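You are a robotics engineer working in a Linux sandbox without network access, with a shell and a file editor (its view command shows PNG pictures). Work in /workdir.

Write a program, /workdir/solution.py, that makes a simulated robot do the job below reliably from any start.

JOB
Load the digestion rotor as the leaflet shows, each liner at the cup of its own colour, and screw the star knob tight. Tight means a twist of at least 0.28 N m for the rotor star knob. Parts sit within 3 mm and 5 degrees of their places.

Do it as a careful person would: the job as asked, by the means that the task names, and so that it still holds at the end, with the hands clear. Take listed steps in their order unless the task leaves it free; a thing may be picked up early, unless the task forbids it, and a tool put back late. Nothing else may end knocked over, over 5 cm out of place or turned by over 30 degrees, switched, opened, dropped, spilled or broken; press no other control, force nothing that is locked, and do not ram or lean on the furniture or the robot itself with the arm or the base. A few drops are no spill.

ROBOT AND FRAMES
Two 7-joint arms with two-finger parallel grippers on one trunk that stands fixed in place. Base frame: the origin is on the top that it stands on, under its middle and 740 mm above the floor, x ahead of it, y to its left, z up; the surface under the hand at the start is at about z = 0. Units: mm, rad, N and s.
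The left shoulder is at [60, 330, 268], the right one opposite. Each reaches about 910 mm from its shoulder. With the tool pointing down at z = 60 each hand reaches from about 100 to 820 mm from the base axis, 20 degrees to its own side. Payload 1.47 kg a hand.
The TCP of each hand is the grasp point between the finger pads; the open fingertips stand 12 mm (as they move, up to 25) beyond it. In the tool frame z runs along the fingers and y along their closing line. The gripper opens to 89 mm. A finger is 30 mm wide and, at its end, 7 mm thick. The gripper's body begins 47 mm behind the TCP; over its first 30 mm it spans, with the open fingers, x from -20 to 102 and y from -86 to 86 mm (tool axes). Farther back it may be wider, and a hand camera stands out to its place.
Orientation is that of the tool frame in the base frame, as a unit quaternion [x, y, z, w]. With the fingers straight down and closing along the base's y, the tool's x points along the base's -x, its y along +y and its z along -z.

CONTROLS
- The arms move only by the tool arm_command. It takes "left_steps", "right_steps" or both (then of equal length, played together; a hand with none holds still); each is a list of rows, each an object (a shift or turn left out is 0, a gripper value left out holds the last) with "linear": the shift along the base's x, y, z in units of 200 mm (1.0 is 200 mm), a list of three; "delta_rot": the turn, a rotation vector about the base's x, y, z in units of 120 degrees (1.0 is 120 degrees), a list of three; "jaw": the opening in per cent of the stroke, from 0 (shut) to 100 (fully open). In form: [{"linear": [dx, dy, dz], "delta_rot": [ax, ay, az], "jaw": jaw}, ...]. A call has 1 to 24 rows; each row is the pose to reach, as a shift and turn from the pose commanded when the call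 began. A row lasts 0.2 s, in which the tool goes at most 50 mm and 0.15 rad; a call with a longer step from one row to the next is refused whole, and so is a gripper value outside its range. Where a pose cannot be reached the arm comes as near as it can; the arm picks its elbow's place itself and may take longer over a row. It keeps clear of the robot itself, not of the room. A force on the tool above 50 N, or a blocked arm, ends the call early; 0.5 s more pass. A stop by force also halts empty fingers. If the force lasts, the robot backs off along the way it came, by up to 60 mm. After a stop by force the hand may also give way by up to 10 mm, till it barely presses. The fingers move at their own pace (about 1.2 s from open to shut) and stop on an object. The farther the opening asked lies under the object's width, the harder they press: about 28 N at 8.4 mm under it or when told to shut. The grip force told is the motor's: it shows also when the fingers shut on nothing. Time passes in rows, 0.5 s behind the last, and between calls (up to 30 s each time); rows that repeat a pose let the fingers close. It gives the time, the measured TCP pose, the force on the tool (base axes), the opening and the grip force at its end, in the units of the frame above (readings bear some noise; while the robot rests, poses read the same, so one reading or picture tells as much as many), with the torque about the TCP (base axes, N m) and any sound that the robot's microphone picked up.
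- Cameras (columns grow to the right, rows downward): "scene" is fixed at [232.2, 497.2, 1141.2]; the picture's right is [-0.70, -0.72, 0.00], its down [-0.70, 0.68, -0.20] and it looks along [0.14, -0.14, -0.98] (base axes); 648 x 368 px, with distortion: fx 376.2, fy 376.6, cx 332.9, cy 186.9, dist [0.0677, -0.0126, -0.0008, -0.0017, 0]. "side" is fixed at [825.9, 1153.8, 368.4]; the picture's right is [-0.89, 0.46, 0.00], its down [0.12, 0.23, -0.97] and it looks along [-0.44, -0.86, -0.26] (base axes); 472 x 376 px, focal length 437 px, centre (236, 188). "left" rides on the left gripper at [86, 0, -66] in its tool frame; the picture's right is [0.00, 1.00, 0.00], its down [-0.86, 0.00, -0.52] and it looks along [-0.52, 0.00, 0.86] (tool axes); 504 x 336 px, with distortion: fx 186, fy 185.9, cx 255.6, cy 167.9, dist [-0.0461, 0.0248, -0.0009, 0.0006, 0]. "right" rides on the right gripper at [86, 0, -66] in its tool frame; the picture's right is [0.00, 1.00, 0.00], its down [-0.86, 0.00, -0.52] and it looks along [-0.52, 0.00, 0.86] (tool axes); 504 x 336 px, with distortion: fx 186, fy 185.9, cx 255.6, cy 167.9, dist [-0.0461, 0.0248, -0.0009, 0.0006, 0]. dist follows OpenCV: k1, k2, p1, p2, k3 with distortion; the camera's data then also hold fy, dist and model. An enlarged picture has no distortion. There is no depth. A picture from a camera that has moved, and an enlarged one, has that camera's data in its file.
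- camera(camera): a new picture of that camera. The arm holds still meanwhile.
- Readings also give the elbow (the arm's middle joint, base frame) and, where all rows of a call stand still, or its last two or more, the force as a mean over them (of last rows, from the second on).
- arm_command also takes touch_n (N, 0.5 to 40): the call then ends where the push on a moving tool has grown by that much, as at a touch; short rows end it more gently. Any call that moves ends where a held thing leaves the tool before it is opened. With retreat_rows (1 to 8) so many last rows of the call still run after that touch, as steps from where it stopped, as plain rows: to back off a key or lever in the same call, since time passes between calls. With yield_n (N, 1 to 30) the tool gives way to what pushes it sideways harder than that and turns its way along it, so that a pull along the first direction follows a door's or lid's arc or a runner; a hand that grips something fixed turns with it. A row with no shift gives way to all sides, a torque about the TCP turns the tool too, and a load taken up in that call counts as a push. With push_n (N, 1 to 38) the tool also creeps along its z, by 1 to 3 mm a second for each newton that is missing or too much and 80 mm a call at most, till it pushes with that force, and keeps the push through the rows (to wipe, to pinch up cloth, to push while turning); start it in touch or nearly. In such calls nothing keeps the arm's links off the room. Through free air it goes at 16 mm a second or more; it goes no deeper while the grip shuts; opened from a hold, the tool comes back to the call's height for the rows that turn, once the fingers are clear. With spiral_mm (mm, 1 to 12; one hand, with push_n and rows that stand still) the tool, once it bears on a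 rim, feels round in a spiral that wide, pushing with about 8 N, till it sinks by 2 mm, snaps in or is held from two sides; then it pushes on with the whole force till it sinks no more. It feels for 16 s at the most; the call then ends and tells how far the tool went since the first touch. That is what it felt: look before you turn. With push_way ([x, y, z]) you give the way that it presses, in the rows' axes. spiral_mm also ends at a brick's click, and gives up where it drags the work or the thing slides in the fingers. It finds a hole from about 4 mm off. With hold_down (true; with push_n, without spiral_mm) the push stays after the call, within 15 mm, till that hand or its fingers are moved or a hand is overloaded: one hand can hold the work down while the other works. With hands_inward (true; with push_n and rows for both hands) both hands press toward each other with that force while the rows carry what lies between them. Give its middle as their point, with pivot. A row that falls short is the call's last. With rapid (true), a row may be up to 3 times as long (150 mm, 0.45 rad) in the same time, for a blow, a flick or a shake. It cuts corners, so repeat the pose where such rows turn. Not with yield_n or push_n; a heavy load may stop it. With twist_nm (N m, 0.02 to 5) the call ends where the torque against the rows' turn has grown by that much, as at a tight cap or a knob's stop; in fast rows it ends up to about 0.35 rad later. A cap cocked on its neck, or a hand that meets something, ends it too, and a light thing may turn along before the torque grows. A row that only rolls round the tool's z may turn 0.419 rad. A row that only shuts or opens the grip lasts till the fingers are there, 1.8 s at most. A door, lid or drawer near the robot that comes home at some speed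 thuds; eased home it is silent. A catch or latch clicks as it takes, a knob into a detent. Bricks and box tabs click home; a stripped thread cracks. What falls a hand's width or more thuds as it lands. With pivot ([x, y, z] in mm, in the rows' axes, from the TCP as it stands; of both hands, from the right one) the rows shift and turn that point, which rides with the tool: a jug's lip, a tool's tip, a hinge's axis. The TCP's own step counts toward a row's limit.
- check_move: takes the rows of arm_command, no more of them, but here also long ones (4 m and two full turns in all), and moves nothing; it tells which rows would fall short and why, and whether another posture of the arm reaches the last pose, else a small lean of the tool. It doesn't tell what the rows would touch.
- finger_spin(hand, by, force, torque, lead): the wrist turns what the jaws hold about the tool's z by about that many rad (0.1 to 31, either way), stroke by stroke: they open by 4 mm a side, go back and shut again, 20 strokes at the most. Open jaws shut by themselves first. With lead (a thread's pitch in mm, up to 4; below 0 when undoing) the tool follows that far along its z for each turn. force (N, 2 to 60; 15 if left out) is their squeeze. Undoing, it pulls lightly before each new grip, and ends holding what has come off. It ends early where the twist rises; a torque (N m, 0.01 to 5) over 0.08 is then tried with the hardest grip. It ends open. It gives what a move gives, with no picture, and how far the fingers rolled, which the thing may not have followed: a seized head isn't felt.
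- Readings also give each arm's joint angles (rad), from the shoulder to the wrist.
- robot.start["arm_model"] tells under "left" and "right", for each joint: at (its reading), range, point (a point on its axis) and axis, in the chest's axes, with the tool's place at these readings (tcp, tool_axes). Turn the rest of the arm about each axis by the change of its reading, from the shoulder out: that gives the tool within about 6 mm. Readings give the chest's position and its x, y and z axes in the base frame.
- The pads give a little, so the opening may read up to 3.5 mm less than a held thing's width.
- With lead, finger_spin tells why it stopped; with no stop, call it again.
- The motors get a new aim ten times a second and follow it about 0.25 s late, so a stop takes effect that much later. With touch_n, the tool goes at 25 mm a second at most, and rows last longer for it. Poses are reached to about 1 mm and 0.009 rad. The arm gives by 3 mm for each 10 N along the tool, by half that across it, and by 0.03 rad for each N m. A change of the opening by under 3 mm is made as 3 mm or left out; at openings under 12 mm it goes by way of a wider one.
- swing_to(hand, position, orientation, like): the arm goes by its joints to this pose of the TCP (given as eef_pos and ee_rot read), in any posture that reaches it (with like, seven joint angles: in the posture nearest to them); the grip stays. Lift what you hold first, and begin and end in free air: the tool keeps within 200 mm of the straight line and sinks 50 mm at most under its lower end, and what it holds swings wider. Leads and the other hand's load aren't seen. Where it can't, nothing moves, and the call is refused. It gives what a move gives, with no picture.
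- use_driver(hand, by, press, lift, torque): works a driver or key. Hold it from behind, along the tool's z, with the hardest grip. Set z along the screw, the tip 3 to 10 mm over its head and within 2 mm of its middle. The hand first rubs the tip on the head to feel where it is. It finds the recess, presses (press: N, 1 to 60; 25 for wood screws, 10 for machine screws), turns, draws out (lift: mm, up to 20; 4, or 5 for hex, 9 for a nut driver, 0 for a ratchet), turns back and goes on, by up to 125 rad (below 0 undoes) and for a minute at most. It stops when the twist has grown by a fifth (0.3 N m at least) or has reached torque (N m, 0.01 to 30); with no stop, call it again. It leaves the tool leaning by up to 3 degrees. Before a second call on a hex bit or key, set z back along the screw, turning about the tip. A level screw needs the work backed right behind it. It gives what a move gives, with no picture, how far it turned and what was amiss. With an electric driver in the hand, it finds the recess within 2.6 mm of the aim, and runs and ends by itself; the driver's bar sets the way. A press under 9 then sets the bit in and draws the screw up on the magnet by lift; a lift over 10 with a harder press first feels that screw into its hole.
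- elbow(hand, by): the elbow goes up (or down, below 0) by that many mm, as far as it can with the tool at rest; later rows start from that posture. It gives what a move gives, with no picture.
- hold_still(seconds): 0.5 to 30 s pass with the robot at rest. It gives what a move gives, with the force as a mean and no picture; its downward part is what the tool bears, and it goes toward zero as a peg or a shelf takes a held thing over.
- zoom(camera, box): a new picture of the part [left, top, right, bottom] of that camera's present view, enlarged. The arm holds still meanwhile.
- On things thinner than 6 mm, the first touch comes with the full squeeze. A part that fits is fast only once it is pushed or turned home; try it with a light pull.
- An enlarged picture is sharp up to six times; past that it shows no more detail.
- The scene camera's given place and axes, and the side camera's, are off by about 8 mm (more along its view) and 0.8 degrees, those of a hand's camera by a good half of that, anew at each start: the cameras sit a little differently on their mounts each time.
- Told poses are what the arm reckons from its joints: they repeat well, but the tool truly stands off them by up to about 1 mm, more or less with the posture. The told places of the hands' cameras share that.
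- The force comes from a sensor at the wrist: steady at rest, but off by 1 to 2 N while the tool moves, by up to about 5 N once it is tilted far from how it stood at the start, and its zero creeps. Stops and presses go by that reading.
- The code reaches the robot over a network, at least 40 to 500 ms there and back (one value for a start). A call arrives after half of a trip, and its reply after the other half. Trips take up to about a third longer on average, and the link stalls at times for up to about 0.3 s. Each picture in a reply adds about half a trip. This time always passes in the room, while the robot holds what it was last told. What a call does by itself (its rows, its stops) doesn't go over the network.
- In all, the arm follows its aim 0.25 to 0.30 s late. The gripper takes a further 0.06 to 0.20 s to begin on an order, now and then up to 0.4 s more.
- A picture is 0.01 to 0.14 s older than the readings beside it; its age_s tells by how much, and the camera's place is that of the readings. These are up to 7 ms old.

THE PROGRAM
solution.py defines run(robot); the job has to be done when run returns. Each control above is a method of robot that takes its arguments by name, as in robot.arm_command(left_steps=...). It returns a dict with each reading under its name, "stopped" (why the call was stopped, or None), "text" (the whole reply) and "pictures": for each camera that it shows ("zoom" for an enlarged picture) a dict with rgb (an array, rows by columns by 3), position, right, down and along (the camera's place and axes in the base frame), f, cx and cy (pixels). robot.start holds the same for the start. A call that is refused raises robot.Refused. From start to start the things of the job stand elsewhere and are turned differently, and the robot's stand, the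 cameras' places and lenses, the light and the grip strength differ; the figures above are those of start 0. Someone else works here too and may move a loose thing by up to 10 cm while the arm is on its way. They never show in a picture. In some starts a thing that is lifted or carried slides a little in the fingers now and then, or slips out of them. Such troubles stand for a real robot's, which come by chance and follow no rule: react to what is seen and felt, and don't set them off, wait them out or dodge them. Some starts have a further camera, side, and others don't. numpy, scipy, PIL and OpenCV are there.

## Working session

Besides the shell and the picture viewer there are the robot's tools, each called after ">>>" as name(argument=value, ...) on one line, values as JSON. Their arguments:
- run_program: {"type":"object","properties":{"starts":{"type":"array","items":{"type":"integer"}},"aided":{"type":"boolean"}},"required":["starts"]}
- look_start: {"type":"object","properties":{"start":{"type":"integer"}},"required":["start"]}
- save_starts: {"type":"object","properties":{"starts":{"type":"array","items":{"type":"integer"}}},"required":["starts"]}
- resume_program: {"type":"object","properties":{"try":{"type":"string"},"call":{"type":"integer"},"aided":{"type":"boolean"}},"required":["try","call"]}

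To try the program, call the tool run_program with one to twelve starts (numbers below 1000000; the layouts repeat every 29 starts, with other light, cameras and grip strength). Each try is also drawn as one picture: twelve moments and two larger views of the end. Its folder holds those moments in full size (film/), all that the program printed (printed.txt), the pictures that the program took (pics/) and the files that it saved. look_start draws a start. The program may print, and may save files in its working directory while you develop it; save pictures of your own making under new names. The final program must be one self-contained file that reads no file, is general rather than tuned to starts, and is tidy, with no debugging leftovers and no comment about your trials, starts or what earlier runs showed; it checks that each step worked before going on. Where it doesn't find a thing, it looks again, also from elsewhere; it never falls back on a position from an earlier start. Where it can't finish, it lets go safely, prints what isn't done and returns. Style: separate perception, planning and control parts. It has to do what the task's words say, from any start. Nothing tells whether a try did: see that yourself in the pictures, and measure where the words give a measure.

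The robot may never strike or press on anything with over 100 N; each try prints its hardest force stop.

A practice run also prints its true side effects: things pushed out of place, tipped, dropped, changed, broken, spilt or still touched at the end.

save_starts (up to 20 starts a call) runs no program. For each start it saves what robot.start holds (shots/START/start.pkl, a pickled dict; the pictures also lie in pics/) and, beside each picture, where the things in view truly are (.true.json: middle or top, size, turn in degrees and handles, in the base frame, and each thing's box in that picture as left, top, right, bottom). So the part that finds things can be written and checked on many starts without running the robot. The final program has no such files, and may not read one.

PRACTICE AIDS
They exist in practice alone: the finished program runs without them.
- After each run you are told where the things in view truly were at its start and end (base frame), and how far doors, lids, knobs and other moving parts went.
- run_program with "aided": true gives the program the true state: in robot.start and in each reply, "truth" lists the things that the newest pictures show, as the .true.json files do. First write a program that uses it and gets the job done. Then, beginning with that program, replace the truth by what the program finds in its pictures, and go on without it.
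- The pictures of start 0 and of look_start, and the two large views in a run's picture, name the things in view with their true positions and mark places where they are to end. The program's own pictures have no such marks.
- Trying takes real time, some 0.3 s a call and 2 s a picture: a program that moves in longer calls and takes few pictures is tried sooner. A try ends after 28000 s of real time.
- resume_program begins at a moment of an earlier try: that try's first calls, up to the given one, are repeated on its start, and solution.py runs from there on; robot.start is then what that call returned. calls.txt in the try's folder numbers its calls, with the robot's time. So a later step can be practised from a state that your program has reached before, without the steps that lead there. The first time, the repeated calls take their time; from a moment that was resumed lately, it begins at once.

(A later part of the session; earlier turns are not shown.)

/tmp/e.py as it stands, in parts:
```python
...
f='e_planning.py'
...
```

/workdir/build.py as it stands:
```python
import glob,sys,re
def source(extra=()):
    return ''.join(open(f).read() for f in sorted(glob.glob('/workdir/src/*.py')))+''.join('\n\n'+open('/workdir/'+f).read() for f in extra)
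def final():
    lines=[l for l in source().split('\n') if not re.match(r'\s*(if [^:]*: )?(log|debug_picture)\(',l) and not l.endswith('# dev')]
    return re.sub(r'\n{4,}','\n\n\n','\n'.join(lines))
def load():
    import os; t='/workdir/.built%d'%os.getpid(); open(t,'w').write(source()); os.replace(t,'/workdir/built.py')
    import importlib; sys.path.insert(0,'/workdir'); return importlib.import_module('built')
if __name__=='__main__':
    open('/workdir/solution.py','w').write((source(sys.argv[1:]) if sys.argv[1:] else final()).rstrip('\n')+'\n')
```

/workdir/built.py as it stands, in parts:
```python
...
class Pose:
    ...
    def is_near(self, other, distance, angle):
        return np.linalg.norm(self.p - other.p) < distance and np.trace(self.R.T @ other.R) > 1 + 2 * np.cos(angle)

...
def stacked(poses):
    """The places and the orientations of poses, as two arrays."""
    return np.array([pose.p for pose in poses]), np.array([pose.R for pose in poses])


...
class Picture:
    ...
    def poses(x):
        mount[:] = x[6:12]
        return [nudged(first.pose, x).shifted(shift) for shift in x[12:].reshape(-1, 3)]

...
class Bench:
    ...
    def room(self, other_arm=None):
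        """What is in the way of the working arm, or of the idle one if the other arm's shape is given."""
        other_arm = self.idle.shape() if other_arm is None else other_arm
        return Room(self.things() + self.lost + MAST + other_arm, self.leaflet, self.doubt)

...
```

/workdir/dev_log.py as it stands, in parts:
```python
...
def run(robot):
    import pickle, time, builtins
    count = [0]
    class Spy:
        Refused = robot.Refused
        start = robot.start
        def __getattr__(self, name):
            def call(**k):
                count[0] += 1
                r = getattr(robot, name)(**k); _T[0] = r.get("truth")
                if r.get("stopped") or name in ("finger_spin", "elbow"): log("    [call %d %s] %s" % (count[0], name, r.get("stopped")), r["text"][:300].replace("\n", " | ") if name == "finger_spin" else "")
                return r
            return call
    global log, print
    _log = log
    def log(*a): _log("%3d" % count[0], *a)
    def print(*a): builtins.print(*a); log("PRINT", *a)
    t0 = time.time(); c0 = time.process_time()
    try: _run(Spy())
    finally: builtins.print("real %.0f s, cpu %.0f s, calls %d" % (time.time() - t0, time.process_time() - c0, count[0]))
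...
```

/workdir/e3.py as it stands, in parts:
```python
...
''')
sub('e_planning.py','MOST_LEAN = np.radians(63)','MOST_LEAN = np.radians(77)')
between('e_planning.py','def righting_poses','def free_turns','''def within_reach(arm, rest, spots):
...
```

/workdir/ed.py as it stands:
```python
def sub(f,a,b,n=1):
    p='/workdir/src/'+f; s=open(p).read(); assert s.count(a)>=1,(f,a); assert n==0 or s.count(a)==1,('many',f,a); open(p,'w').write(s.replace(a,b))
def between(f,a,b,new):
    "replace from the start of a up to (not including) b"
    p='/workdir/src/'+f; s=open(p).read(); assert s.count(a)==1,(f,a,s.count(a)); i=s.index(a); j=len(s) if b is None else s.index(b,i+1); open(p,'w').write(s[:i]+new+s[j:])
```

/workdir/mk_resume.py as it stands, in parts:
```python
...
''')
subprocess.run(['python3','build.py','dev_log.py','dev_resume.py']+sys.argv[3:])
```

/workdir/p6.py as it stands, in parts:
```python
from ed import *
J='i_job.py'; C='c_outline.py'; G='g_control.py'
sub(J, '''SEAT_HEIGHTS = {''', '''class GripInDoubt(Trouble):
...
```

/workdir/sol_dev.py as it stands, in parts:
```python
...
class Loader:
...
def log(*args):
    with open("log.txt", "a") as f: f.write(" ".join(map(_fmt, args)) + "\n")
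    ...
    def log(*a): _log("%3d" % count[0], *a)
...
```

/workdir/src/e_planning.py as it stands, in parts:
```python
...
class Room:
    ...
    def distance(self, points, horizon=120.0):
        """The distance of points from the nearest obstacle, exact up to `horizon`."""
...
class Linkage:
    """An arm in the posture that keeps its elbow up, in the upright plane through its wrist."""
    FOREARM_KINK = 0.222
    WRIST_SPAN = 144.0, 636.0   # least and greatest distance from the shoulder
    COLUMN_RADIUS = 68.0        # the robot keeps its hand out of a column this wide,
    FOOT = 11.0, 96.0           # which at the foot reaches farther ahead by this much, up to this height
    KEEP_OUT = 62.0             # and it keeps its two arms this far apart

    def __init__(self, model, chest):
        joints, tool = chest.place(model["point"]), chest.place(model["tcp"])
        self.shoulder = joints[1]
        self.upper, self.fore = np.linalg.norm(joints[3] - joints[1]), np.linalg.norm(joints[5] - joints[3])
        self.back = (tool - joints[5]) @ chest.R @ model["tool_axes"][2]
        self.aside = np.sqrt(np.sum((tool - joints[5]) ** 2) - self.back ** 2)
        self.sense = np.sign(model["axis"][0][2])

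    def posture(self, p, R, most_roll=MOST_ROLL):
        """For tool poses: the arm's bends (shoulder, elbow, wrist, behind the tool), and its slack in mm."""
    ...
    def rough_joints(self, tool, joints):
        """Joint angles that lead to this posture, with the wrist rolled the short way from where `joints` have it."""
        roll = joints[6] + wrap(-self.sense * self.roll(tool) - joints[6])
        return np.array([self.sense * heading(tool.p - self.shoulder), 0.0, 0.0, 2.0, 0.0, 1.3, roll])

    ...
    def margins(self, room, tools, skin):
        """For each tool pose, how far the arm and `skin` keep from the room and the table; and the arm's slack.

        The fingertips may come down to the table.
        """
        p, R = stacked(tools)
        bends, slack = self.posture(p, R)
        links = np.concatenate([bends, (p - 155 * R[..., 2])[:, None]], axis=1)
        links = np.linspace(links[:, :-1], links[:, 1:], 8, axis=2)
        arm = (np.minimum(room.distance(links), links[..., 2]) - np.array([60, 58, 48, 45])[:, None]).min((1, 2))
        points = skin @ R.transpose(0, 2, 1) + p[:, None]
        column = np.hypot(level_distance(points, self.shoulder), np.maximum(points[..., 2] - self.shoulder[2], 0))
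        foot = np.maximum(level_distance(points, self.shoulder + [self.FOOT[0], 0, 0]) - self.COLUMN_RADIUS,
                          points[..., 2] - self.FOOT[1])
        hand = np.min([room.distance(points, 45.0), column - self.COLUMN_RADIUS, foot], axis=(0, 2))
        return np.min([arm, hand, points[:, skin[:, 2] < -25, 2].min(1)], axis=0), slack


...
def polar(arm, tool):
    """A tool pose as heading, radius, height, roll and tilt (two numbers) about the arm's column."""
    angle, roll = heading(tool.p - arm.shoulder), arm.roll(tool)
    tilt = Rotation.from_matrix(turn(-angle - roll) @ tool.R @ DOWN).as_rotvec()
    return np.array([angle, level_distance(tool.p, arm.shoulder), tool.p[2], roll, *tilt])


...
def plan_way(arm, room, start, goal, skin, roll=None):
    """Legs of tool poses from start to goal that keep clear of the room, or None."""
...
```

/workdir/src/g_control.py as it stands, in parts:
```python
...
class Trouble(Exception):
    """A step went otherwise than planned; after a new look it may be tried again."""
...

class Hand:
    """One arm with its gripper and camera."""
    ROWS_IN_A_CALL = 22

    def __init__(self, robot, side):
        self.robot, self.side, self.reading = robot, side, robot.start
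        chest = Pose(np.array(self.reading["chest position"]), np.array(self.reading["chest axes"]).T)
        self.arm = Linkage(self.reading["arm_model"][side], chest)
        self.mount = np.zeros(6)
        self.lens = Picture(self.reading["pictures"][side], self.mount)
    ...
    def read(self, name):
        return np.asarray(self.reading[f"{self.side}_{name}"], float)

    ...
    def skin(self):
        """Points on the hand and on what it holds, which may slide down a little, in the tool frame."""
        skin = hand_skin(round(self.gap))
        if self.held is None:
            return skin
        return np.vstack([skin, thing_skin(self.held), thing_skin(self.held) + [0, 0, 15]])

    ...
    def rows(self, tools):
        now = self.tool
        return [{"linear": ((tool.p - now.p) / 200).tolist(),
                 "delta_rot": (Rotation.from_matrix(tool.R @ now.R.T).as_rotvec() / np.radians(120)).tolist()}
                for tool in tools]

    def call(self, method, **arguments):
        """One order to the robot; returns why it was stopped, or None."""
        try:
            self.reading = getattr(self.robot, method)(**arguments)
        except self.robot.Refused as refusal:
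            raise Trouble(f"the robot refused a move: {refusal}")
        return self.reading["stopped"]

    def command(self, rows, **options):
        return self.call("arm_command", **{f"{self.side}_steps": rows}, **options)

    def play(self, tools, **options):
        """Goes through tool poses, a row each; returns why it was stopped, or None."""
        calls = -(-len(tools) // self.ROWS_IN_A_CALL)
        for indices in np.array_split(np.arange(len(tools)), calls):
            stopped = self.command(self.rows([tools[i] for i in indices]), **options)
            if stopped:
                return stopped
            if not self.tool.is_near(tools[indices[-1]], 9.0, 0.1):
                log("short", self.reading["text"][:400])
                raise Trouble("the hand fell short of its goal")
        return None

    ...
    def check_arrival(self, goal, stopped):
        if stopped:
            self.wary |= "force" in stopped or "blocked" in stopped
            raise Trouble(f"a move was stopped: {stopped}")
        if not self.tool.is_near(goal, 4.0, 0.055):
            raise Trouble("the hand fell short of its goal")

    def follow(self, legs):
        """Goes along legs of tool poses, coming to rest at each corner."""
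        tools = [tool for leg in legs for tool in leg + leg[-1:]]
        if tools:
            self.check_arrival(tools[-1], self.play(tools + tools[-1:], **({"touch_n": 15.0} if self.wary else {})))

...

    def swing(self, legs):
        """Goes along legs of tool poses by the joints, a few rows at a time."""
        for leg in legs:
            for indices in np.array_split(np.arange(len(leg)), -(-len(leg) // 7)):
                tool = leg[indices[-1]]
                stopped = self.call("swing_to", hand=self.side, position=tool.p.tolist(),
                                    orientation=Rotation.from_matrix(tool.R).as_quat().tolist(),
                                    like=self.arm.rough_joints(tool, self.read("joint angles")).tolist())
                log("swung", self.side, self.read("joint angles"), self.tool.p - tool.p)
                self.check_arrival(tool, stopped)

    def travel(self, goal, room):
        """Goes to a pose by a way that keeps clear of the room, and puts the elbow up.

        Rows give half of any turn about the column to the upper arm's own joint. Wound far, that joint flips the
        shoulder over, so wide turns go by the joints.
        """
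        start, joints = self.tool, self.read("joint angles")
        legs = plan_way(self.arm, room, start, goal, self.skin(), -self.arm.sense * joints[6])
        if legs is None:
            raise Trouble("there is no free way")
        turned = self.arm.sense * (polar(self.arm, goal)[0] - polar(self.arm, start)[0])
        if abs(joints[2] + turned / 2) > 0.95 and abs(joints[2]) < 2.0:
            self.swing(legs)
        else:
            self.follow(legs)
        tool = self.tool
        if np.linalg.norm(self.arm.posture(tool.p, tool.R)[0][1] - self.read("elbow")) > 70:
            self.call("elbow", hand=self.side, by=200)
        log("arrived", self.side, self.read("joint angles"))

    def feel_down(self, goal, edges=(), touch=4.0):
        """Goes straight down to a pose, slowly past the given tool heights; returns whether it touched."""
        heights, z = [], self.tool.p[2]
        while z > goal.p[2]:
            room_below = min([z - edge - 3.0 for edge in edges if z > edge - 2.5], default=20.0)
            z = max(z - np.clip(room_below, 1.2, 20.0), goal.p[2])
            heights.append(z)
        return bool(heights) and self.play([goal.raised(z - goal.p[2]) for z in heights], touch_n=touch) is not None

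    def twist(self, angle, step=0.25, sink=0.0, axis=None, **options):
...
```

```bash
cd /workdir && nproc && cp -r src src_bak11 && (for i in 0 1 2 3; do python3 t_seq.py $(seq $i 4 28) > /tmp/seq_old$i.txt & done; wait) ; python3 - <<'EOF'
from ed import *
sub('e_planning.py','''    KEEP_OUT = 62.0             # and it keeps its two arms this far apart
''','''    KEEP_OUT = 62.0             # and it keeps its two arms this far apart
    ELBOW_RADIUS = 105.0        # the joint's housing and the forearm's kink stand out this far
    ELBOW_STRAY = 130.0         # in rows, the elbow may drift out of its plane by this much
''')
sub('e_planning.py','''        arm = (np.minimum(room.distance(links), links[..., 2]) - np.array([60, 58, 48, 45])[:, None]).min((1, 2))
''','''        arm = (np.minimum(room.distance(links), links[..., 2]) - np.array([60, 58, 48, 45])[:, None]).min((1, 2))
        elbow = room.distance(bends[:, 1], 150.0) - self.ELBOW_RADIUS
''')
sub('e_planning.py','''        return np.min([arm, hand, points[:, skin[:, 2] < -25, 2].min(1)], axis=0), slack
''','''        return np.min([arm, elbow, hand, points[:, skin[:, 2] < -25, 2].min(1)], axis=0), slack

    def is_cramped(self, room, tools):
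        """Whether at one of these tool poses a drifting elbow could touch something."""
        reach = self.ELBOW_RADIUS + self.ELBOW_STRAY
        return room.distance(self.posture(*stacked(tools))[0][:, 1], reach).min() < reach
''')
sub('g_control.py','''class Hand:
''','''def pieces(legs, most):
    """Legs of tool poses, cut into even pieces of at most so many poses."""
    return [[leg[i] for i in indices] for leg in legs
            for indices in np.array_split(np.arange(len(leg)), -(-len(leg) // most))]


class Hand:
''')
sub('g_control.py','''        calls = -(-len(tools) // self.ROWS_IN_A_CALL)
        for indices in np.array_split(np.arange(len(tools)), calls):
            stopped = self.command(self.rows([tools[i] for i in indices]), **options)
            if stopped:
                return stopped
            if not self.tool.is_near(tools[indices[-1]], 9.0, 0.1):
''','''        for piece in pieces([tools], self.ROWS_IN_A_CALL):
            stopped = self.command(self.rows(piece), **options)
            if stopped:
                return stopped
            if not self.tool.is_near(piece[-1], 9.0, 0.1):
''')
between('g_control.py','    def swing(self, legs):','    def feel_down(','''    def swing(self, legs):
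        """Goes along legs of tool poses by the joints, a few rows at a time."""
        for *_, tool in pieces(legs, 7):
            stopped = self.call("swing_to", hand=self.side, position=tool.p.tolist(),
                                orientation=Rotation.from_matrix(tool.R).as_quat().tolist(),
                                like=self.arm.rough_joints(tool, self.read("joint angles")).tolist())
            log("swung", self.side, self.read("joint angles"), self.tool.p - tool.p)
            self.check_arrival(tool, stopped)

    def raise_elbow(self, leeway):
        """Puts the elbow back up if it has drifted by more than the leeway."""
        tool = self.tool
        if np.linalg.norm(self.arm.posture(tool.p, tool.R)[0][1] - self.read("elbow")) > leeway:
            self.call("elbow", hand=self.side, by=200)
            log("elbow raised", leeway, np.linalg.norm(self.arm.posture(tool.p, tool.R)[0][1] - self.read("elbow")), self.read("joint angles"))

    def travel(self, goal, room):
        """Goes to a pose by a way that keeps clear of the room, with the elbow up.

        Rows give half of any turn about the column to the upper arm's own joint, so that the elbow drifts aside.
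        Where it has little room it is put back every few rows. Wound far, that joint flips the shoulder over,
        so wide turns go by the joints.
        """
        start = self.tool
        legs = plan_way(self.arm, room, start, goal, self.skin(), -self.arm.sense * self.read("joint angles")[6])
        if legs is None:
            raise Trouble("there is no free way")
        cramped = self.arm.is_cramped(room, [start, *itertools.chain(*legs)])
        leeway = 20.0 if cramped else 70.0
        self.raise_elbow(leeway)
        wound = self.read("joint angles")[2]
        turned = self.arm.sense * (polar(self.arm, goal)[0] - polar(self.arm, start)[0])
        if abs(wound + turned / 2) > 0.95 and abs(wound) < 2.0:
            self.swing(legs)
        elif cramped:
            for piece in pieces(legs, 3):
                self.raise_elbow(leeway)
                self.follow([piece])
        else:
            self.follow(legs)
        self.raise_elbow(leeway)
        log("arrived", self.side, self.read("joint angles"), "cramped" if cramped else "")

''')
EOF
(for i in 0 1 2 3; do python3 t_seq.py $(seq $i 4 28) > /tmp/seq_new$i.txt & done; wait); cat /tmp/seq_old?.txt | sed 's/ [0-9]*s$//' | sort -n > /tmp/o.txt; cat /tmp/seq_new?.txt | sed 's/ [0-9]*s$//' | sort -n > /tmp/n.txt; diff /tmp/o.txt /tmp/n.txt | cut -c1-330; wc -l /tmp/n.txt; grep -c "NO" /tmp/o.txt /tmp/n.txt
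```

```text
2
2,4c2,4
< 1 [('l', [2.6, 450.0, 500.0]), ('r', [2.6, 190.0, 550.0])] ['lid:11 l20 z44', '[4, -3]']
< 2 [('l', [2.6, 450.0, 500.0]), ('r', [2.6, 190.0, 550.0])] ['liner:10 l20 z90', 'lid:5 l20 z44', '[4, -3]']
< 3 [('l', [2.6, 450.0, 500.0]), ('r', [2.6, 190.0, 550.0])] ['lid:13 l20 z44', '[4, -3]']
---
> 1 [('l', [2.6, 450.0, 500.0]), ('r', [0.2, 190.0, 550.0])] ['lid:11 l20 z44', '[4, -3]']
> 2 [('l', [2.6, 450.0, 500.0]), ('r', [0.2, 190.0, 550.0])] ['liner:10 l20 z90', 'lid:5 l20 z44', '[4, -3]']
> 3 [('l', [2.6, 450.0, 500.0]), ('r', [0.2, 190.0, 550.0])] ['lid:13 l20 z44', '[4, -3]']
6c6
< 5 [('l', [2.8, 450.0, 500.0]), ('r', [0.5, 190.0, 550.0])] ['sleeve:-15 l30 z94', 'liner:5 l10 z89', 'lid:12 l20 z44', '[3, -3]']
---
> 5 [('l', [2.8, 450.0, 500.0]), ('r', [0.5, 260.0, 550.0])] ['sleeve:-15 l30 z94', 'liner:5 l10 z89', 'liner:OTHER 9 l10 z89', 'lid:12 l20 z44', '[3, -3]']
8,10c8,10
< 7 [('l', [2.6, 450.0, 500.0]), ('r', [2.6, 190.0, 550.0])] ['lid:12 l20 z44', 'lid:12 l20 z44', '[4, -3]']
< 8 [('l', [2.6, 450.0, 500.0]), ('r', [2.6, 190.0, 550.0])] ['sleeve:11 l20 z68', 'lid:12 l20 z44', 'knob:4 l0 z27', '[4, -3]']
< 9 [('l', [2.6, 450.0, 500.0]), ('r', [2.6, 190.0, 550.0])] ['sleeve:4 l0 z64', 'knob:OTHER -36 l20 z31 relay', '[3, -4]']
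---
> 7 [('l', [2.6, 450.0, 500.0]), ('r', [0.2, 190.0, 550.0])] ['lid:12 l20 z44', 'lid:12 l20 z44', '[4, -3]']
> 8 [('l', [2.6, 450.0, 500.0]), ('r', [0.2, 190.0, 550.0])] ['sleeve:11 l20 z68', 'lid:12 l20 z44', '[4, -3]']
> 9 [('l', [2.6, 450.0, 500.0]), ('r', [0.2, 190.0, 550.0])] ['sleeve:4 l0 z64', 'knob:OTHER -36 l20 z31 relay', '[3, -4]']
12,20c12,20
< 11 [('l', [2.6, 450.0, 500.0]), ('r', [2.6, 190.0, 550.0])] ['lid:12 l20 z44', 'lid:12 l20 z44', '[4, -3]']
< 12 [('l', [2.6, 450.0, 500.0]), ('r', [2.6, 190.0, 550.0])] ['sleeve:-15 l30 z94', 'liner:5 l10 z89', 'lid:13 l20 z44', 'knob:OTHER -36 l10 z30 relay', '[3, -3]']
< 13 [('l', [2.3, 450.0, 500.0]), ('r', [2.8, 190.0, 550.0])] ['sleeve:1 l30 z68', 'sleeve:7 l30 z68', '[3, -3]']
< 14 [('r', [-2.6, 450.0, 500.0]), ('l', [-2.6, 190.0, 550.0])] ['sleeve:10 l20 z68', '[4, -3]']
< 15 [('l', [2.8, 450.0, 500.0]), ('r', [2.6, 190.0, 550.0])] ['[3, -3]']
< 16 [('l', [2.6, 450.0, 500.0]), ('r', [2.6, 190.0, 550.0])] ['lid:13 l20 z44', '[4, -3]']
< 17 [('l', [2.8, 450.0, 500.0]), ('r', [2.6, 190.0, 550.0])] ['knob:6 l0 z27', '[4, -3]']
< 18 [('l', [2.6, 450.0, 500.0]), ('r', [2.6, 190.0, 550.0])] ['sleeve:7 l10 z66', 'lid:12 l20 z44', 'knob:OTHER 3 l0 z27', '[3, -4]']
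< 19 [('l', [2.6, 450.0, 500.0]), ('r', [2.6, 190.0, 550.0])] ['sleeve:13 l20 z68', 'lid:0 l30 z45', 'knob:5 l0 z27', '[4, -3]']
---
> 11 [('l', [2.6, 450.0, 500.0]), ('r', [0.2, 190.0, 550.0])] ['lid:12 l20 z44', 'lid:12 l20 z44', '[4, -3]']
> 12 [('l', [2.6, 450.0, 500.0]), ('r', [0.2, 190.0, 550.0])] ['sleeve:-15 l30 z94', 'liner:5 l10 z89', 'lid:13 l20 z44', 'knob:1 l0 z27', '[3, -3]']
> 13 [('l', [2.3, 450.0, 500.0]), ('r', [0.2, 190.0, 550.0])] ['sleeve:1 l30 z68', 'sleeve:7 l30 z68', '[3, -3]']
> 14 [('r', [-2.6, 450.0, 500.0]), ('l', [-0.2, 190.0, 550.0])] ['sleeve:10 l20 z68', '[4, -3]']
> 15 [('l', [2.8, 450.0, 500.0]), ('r', [0.2, 190.0, 550.0])] ['[3, -3]']
> 16 [('l', [2.6, 450.0, 500.0]), ('r', [0.2, 190.0, 550.0])] ['lid:13 l20 z44', '[4, -3]']
> 17 [('l', [2.8, 450.0, 500.0]), ('r', [0.2, 190.0, 550.0])] ['knob:6 l0 z27', '[4, -3]']
> 18 [('l', [2.6, 450.0, 500.0]), ('r', [0.2, 190.0, 550.0])] ['sleeve:7 l10 z66', 'lid:12 l20 z44', 'knob:OTHER 3 l0 z27', '[3, -4]']
> 19 [('l', [2.6, 450.0, 500.0]), ('r', [0.3, 190.0, 550.0])] ['sleeve:13 l20 z68', 'lid:0 l30 z45', 'knob:5 l0 z27', '[4, -3]']
22,26c22,26
< 21 [('r', [-2.6, 450.0, 500.0]), ('l', [-2.6, 190.0, 550.0])] ['sleeve:12 l20 z68', 'sleeve:12 l20 z68', '[3, -3]']
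< 22 [('l', [2.4, 450.0, 500.0]), ('r', [2.6, 190.0, 550.0])] ['lid:12 l20 z44', '[3, -3]']
< 23 [('l', [2.6, 450.0, 500.0]), ('r', [2.6, 190.0, 550.0])] ['lid:6 l30 z45', '[4, -3]']
< 25 [('l', [2.6, 450.0, 500.0]), ('r', [2.6, 190.0, 550.0])] ['[3, -3]']
< 26 [('l', [2.6, 450.0, 500.0]), ('r', [2.6, 190.0, 550.0])] ['sleeve:9 l20 z68', 'knob:-43 l10 z30 relay', '[4, -3]']
---
> 21 [('r', [-2.6, 450.0, 500.0]), ('l', [-0.2, 190.0, 550.0])] ['sleeve:12 l20 z68', 'sleeve:12 l20 z68', '[3, -3]']
> 22 [('l', [2.4, 450.0, 500.0]), ('r', [0.2, 190.0, 550.0])] ['lid:12 l20 z44', '[3, -3]']
> 23 [('l', [2.6, 450.0, 500.0]), ('r', [0.2, 190.0, 550.0])] ['lid:6 l30 z45', '[4, -3]']
> 25 [('l', [2.6, 450.0, 500.0]), ('r', [0.2, 190.0, 550.0])] ['[3, -3]']
> 26 [('l', [2.6, 450.0, 500.0]), ('r', [0.2, 190.0, 550.0])] ['sleeve:9 l20 z68', 'knob:-43 l10 z30 relay', '[4, -3]']
28c28
< 28 [('l', [2.6, 450.0, 500.0]), ('r', [2.6, 190.0, 550.0])] ['lid:8 l20 z44', '[3, -3]']
---
> 28 [('l', [2.6, 450.0, 500.0]), ('r', [0.2, 190.0, 550.0])] ['lid:8 l20 z44', '[3, -3]']
28 /tmp/n.txt
/tmp/o.txt:0
/tmp/n.txt:0
```

```bash
cd /workdir && python3 - <<'EOF'
s=open('dev_log.py').read()
s=s.replace('''                return r
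''','''                for line in (r.get("text") or "").split("\\n"):
                    key = line.split(":")[0]
                    if "leant" in line or "hardest" in line and line not in told:
                        told.add(line); print("ARM", line)
                    elif not any(w in line for w in ("left_", "right_", "chest", "time", "joints allow")) and __import__("re").sub(r"[-0-9.]+", "#", line) not in told:
                        told.add(__import__("re").sub(r"[-0-9.]+", "#", line)); log("TEXT", line[:200])
                if "left_elbow" in r:
                    with open("joints.txt", "a") as f: f.write("%d %s %s\\n" % (count[0], " ".join(map(str, r["left_joint angles"])), " ".join(map(str, r["right_joint angles"]))))
                return r
''').replace('''    count = [0]
''','''    count = [0]; told = set()
''')
open('dev_log.py','w').write(s)
EOF
python3 build.py dev_log.py; python3 -c "import ast;ast.parse(open('solution.py').read())"
```

```text
(no output)
```

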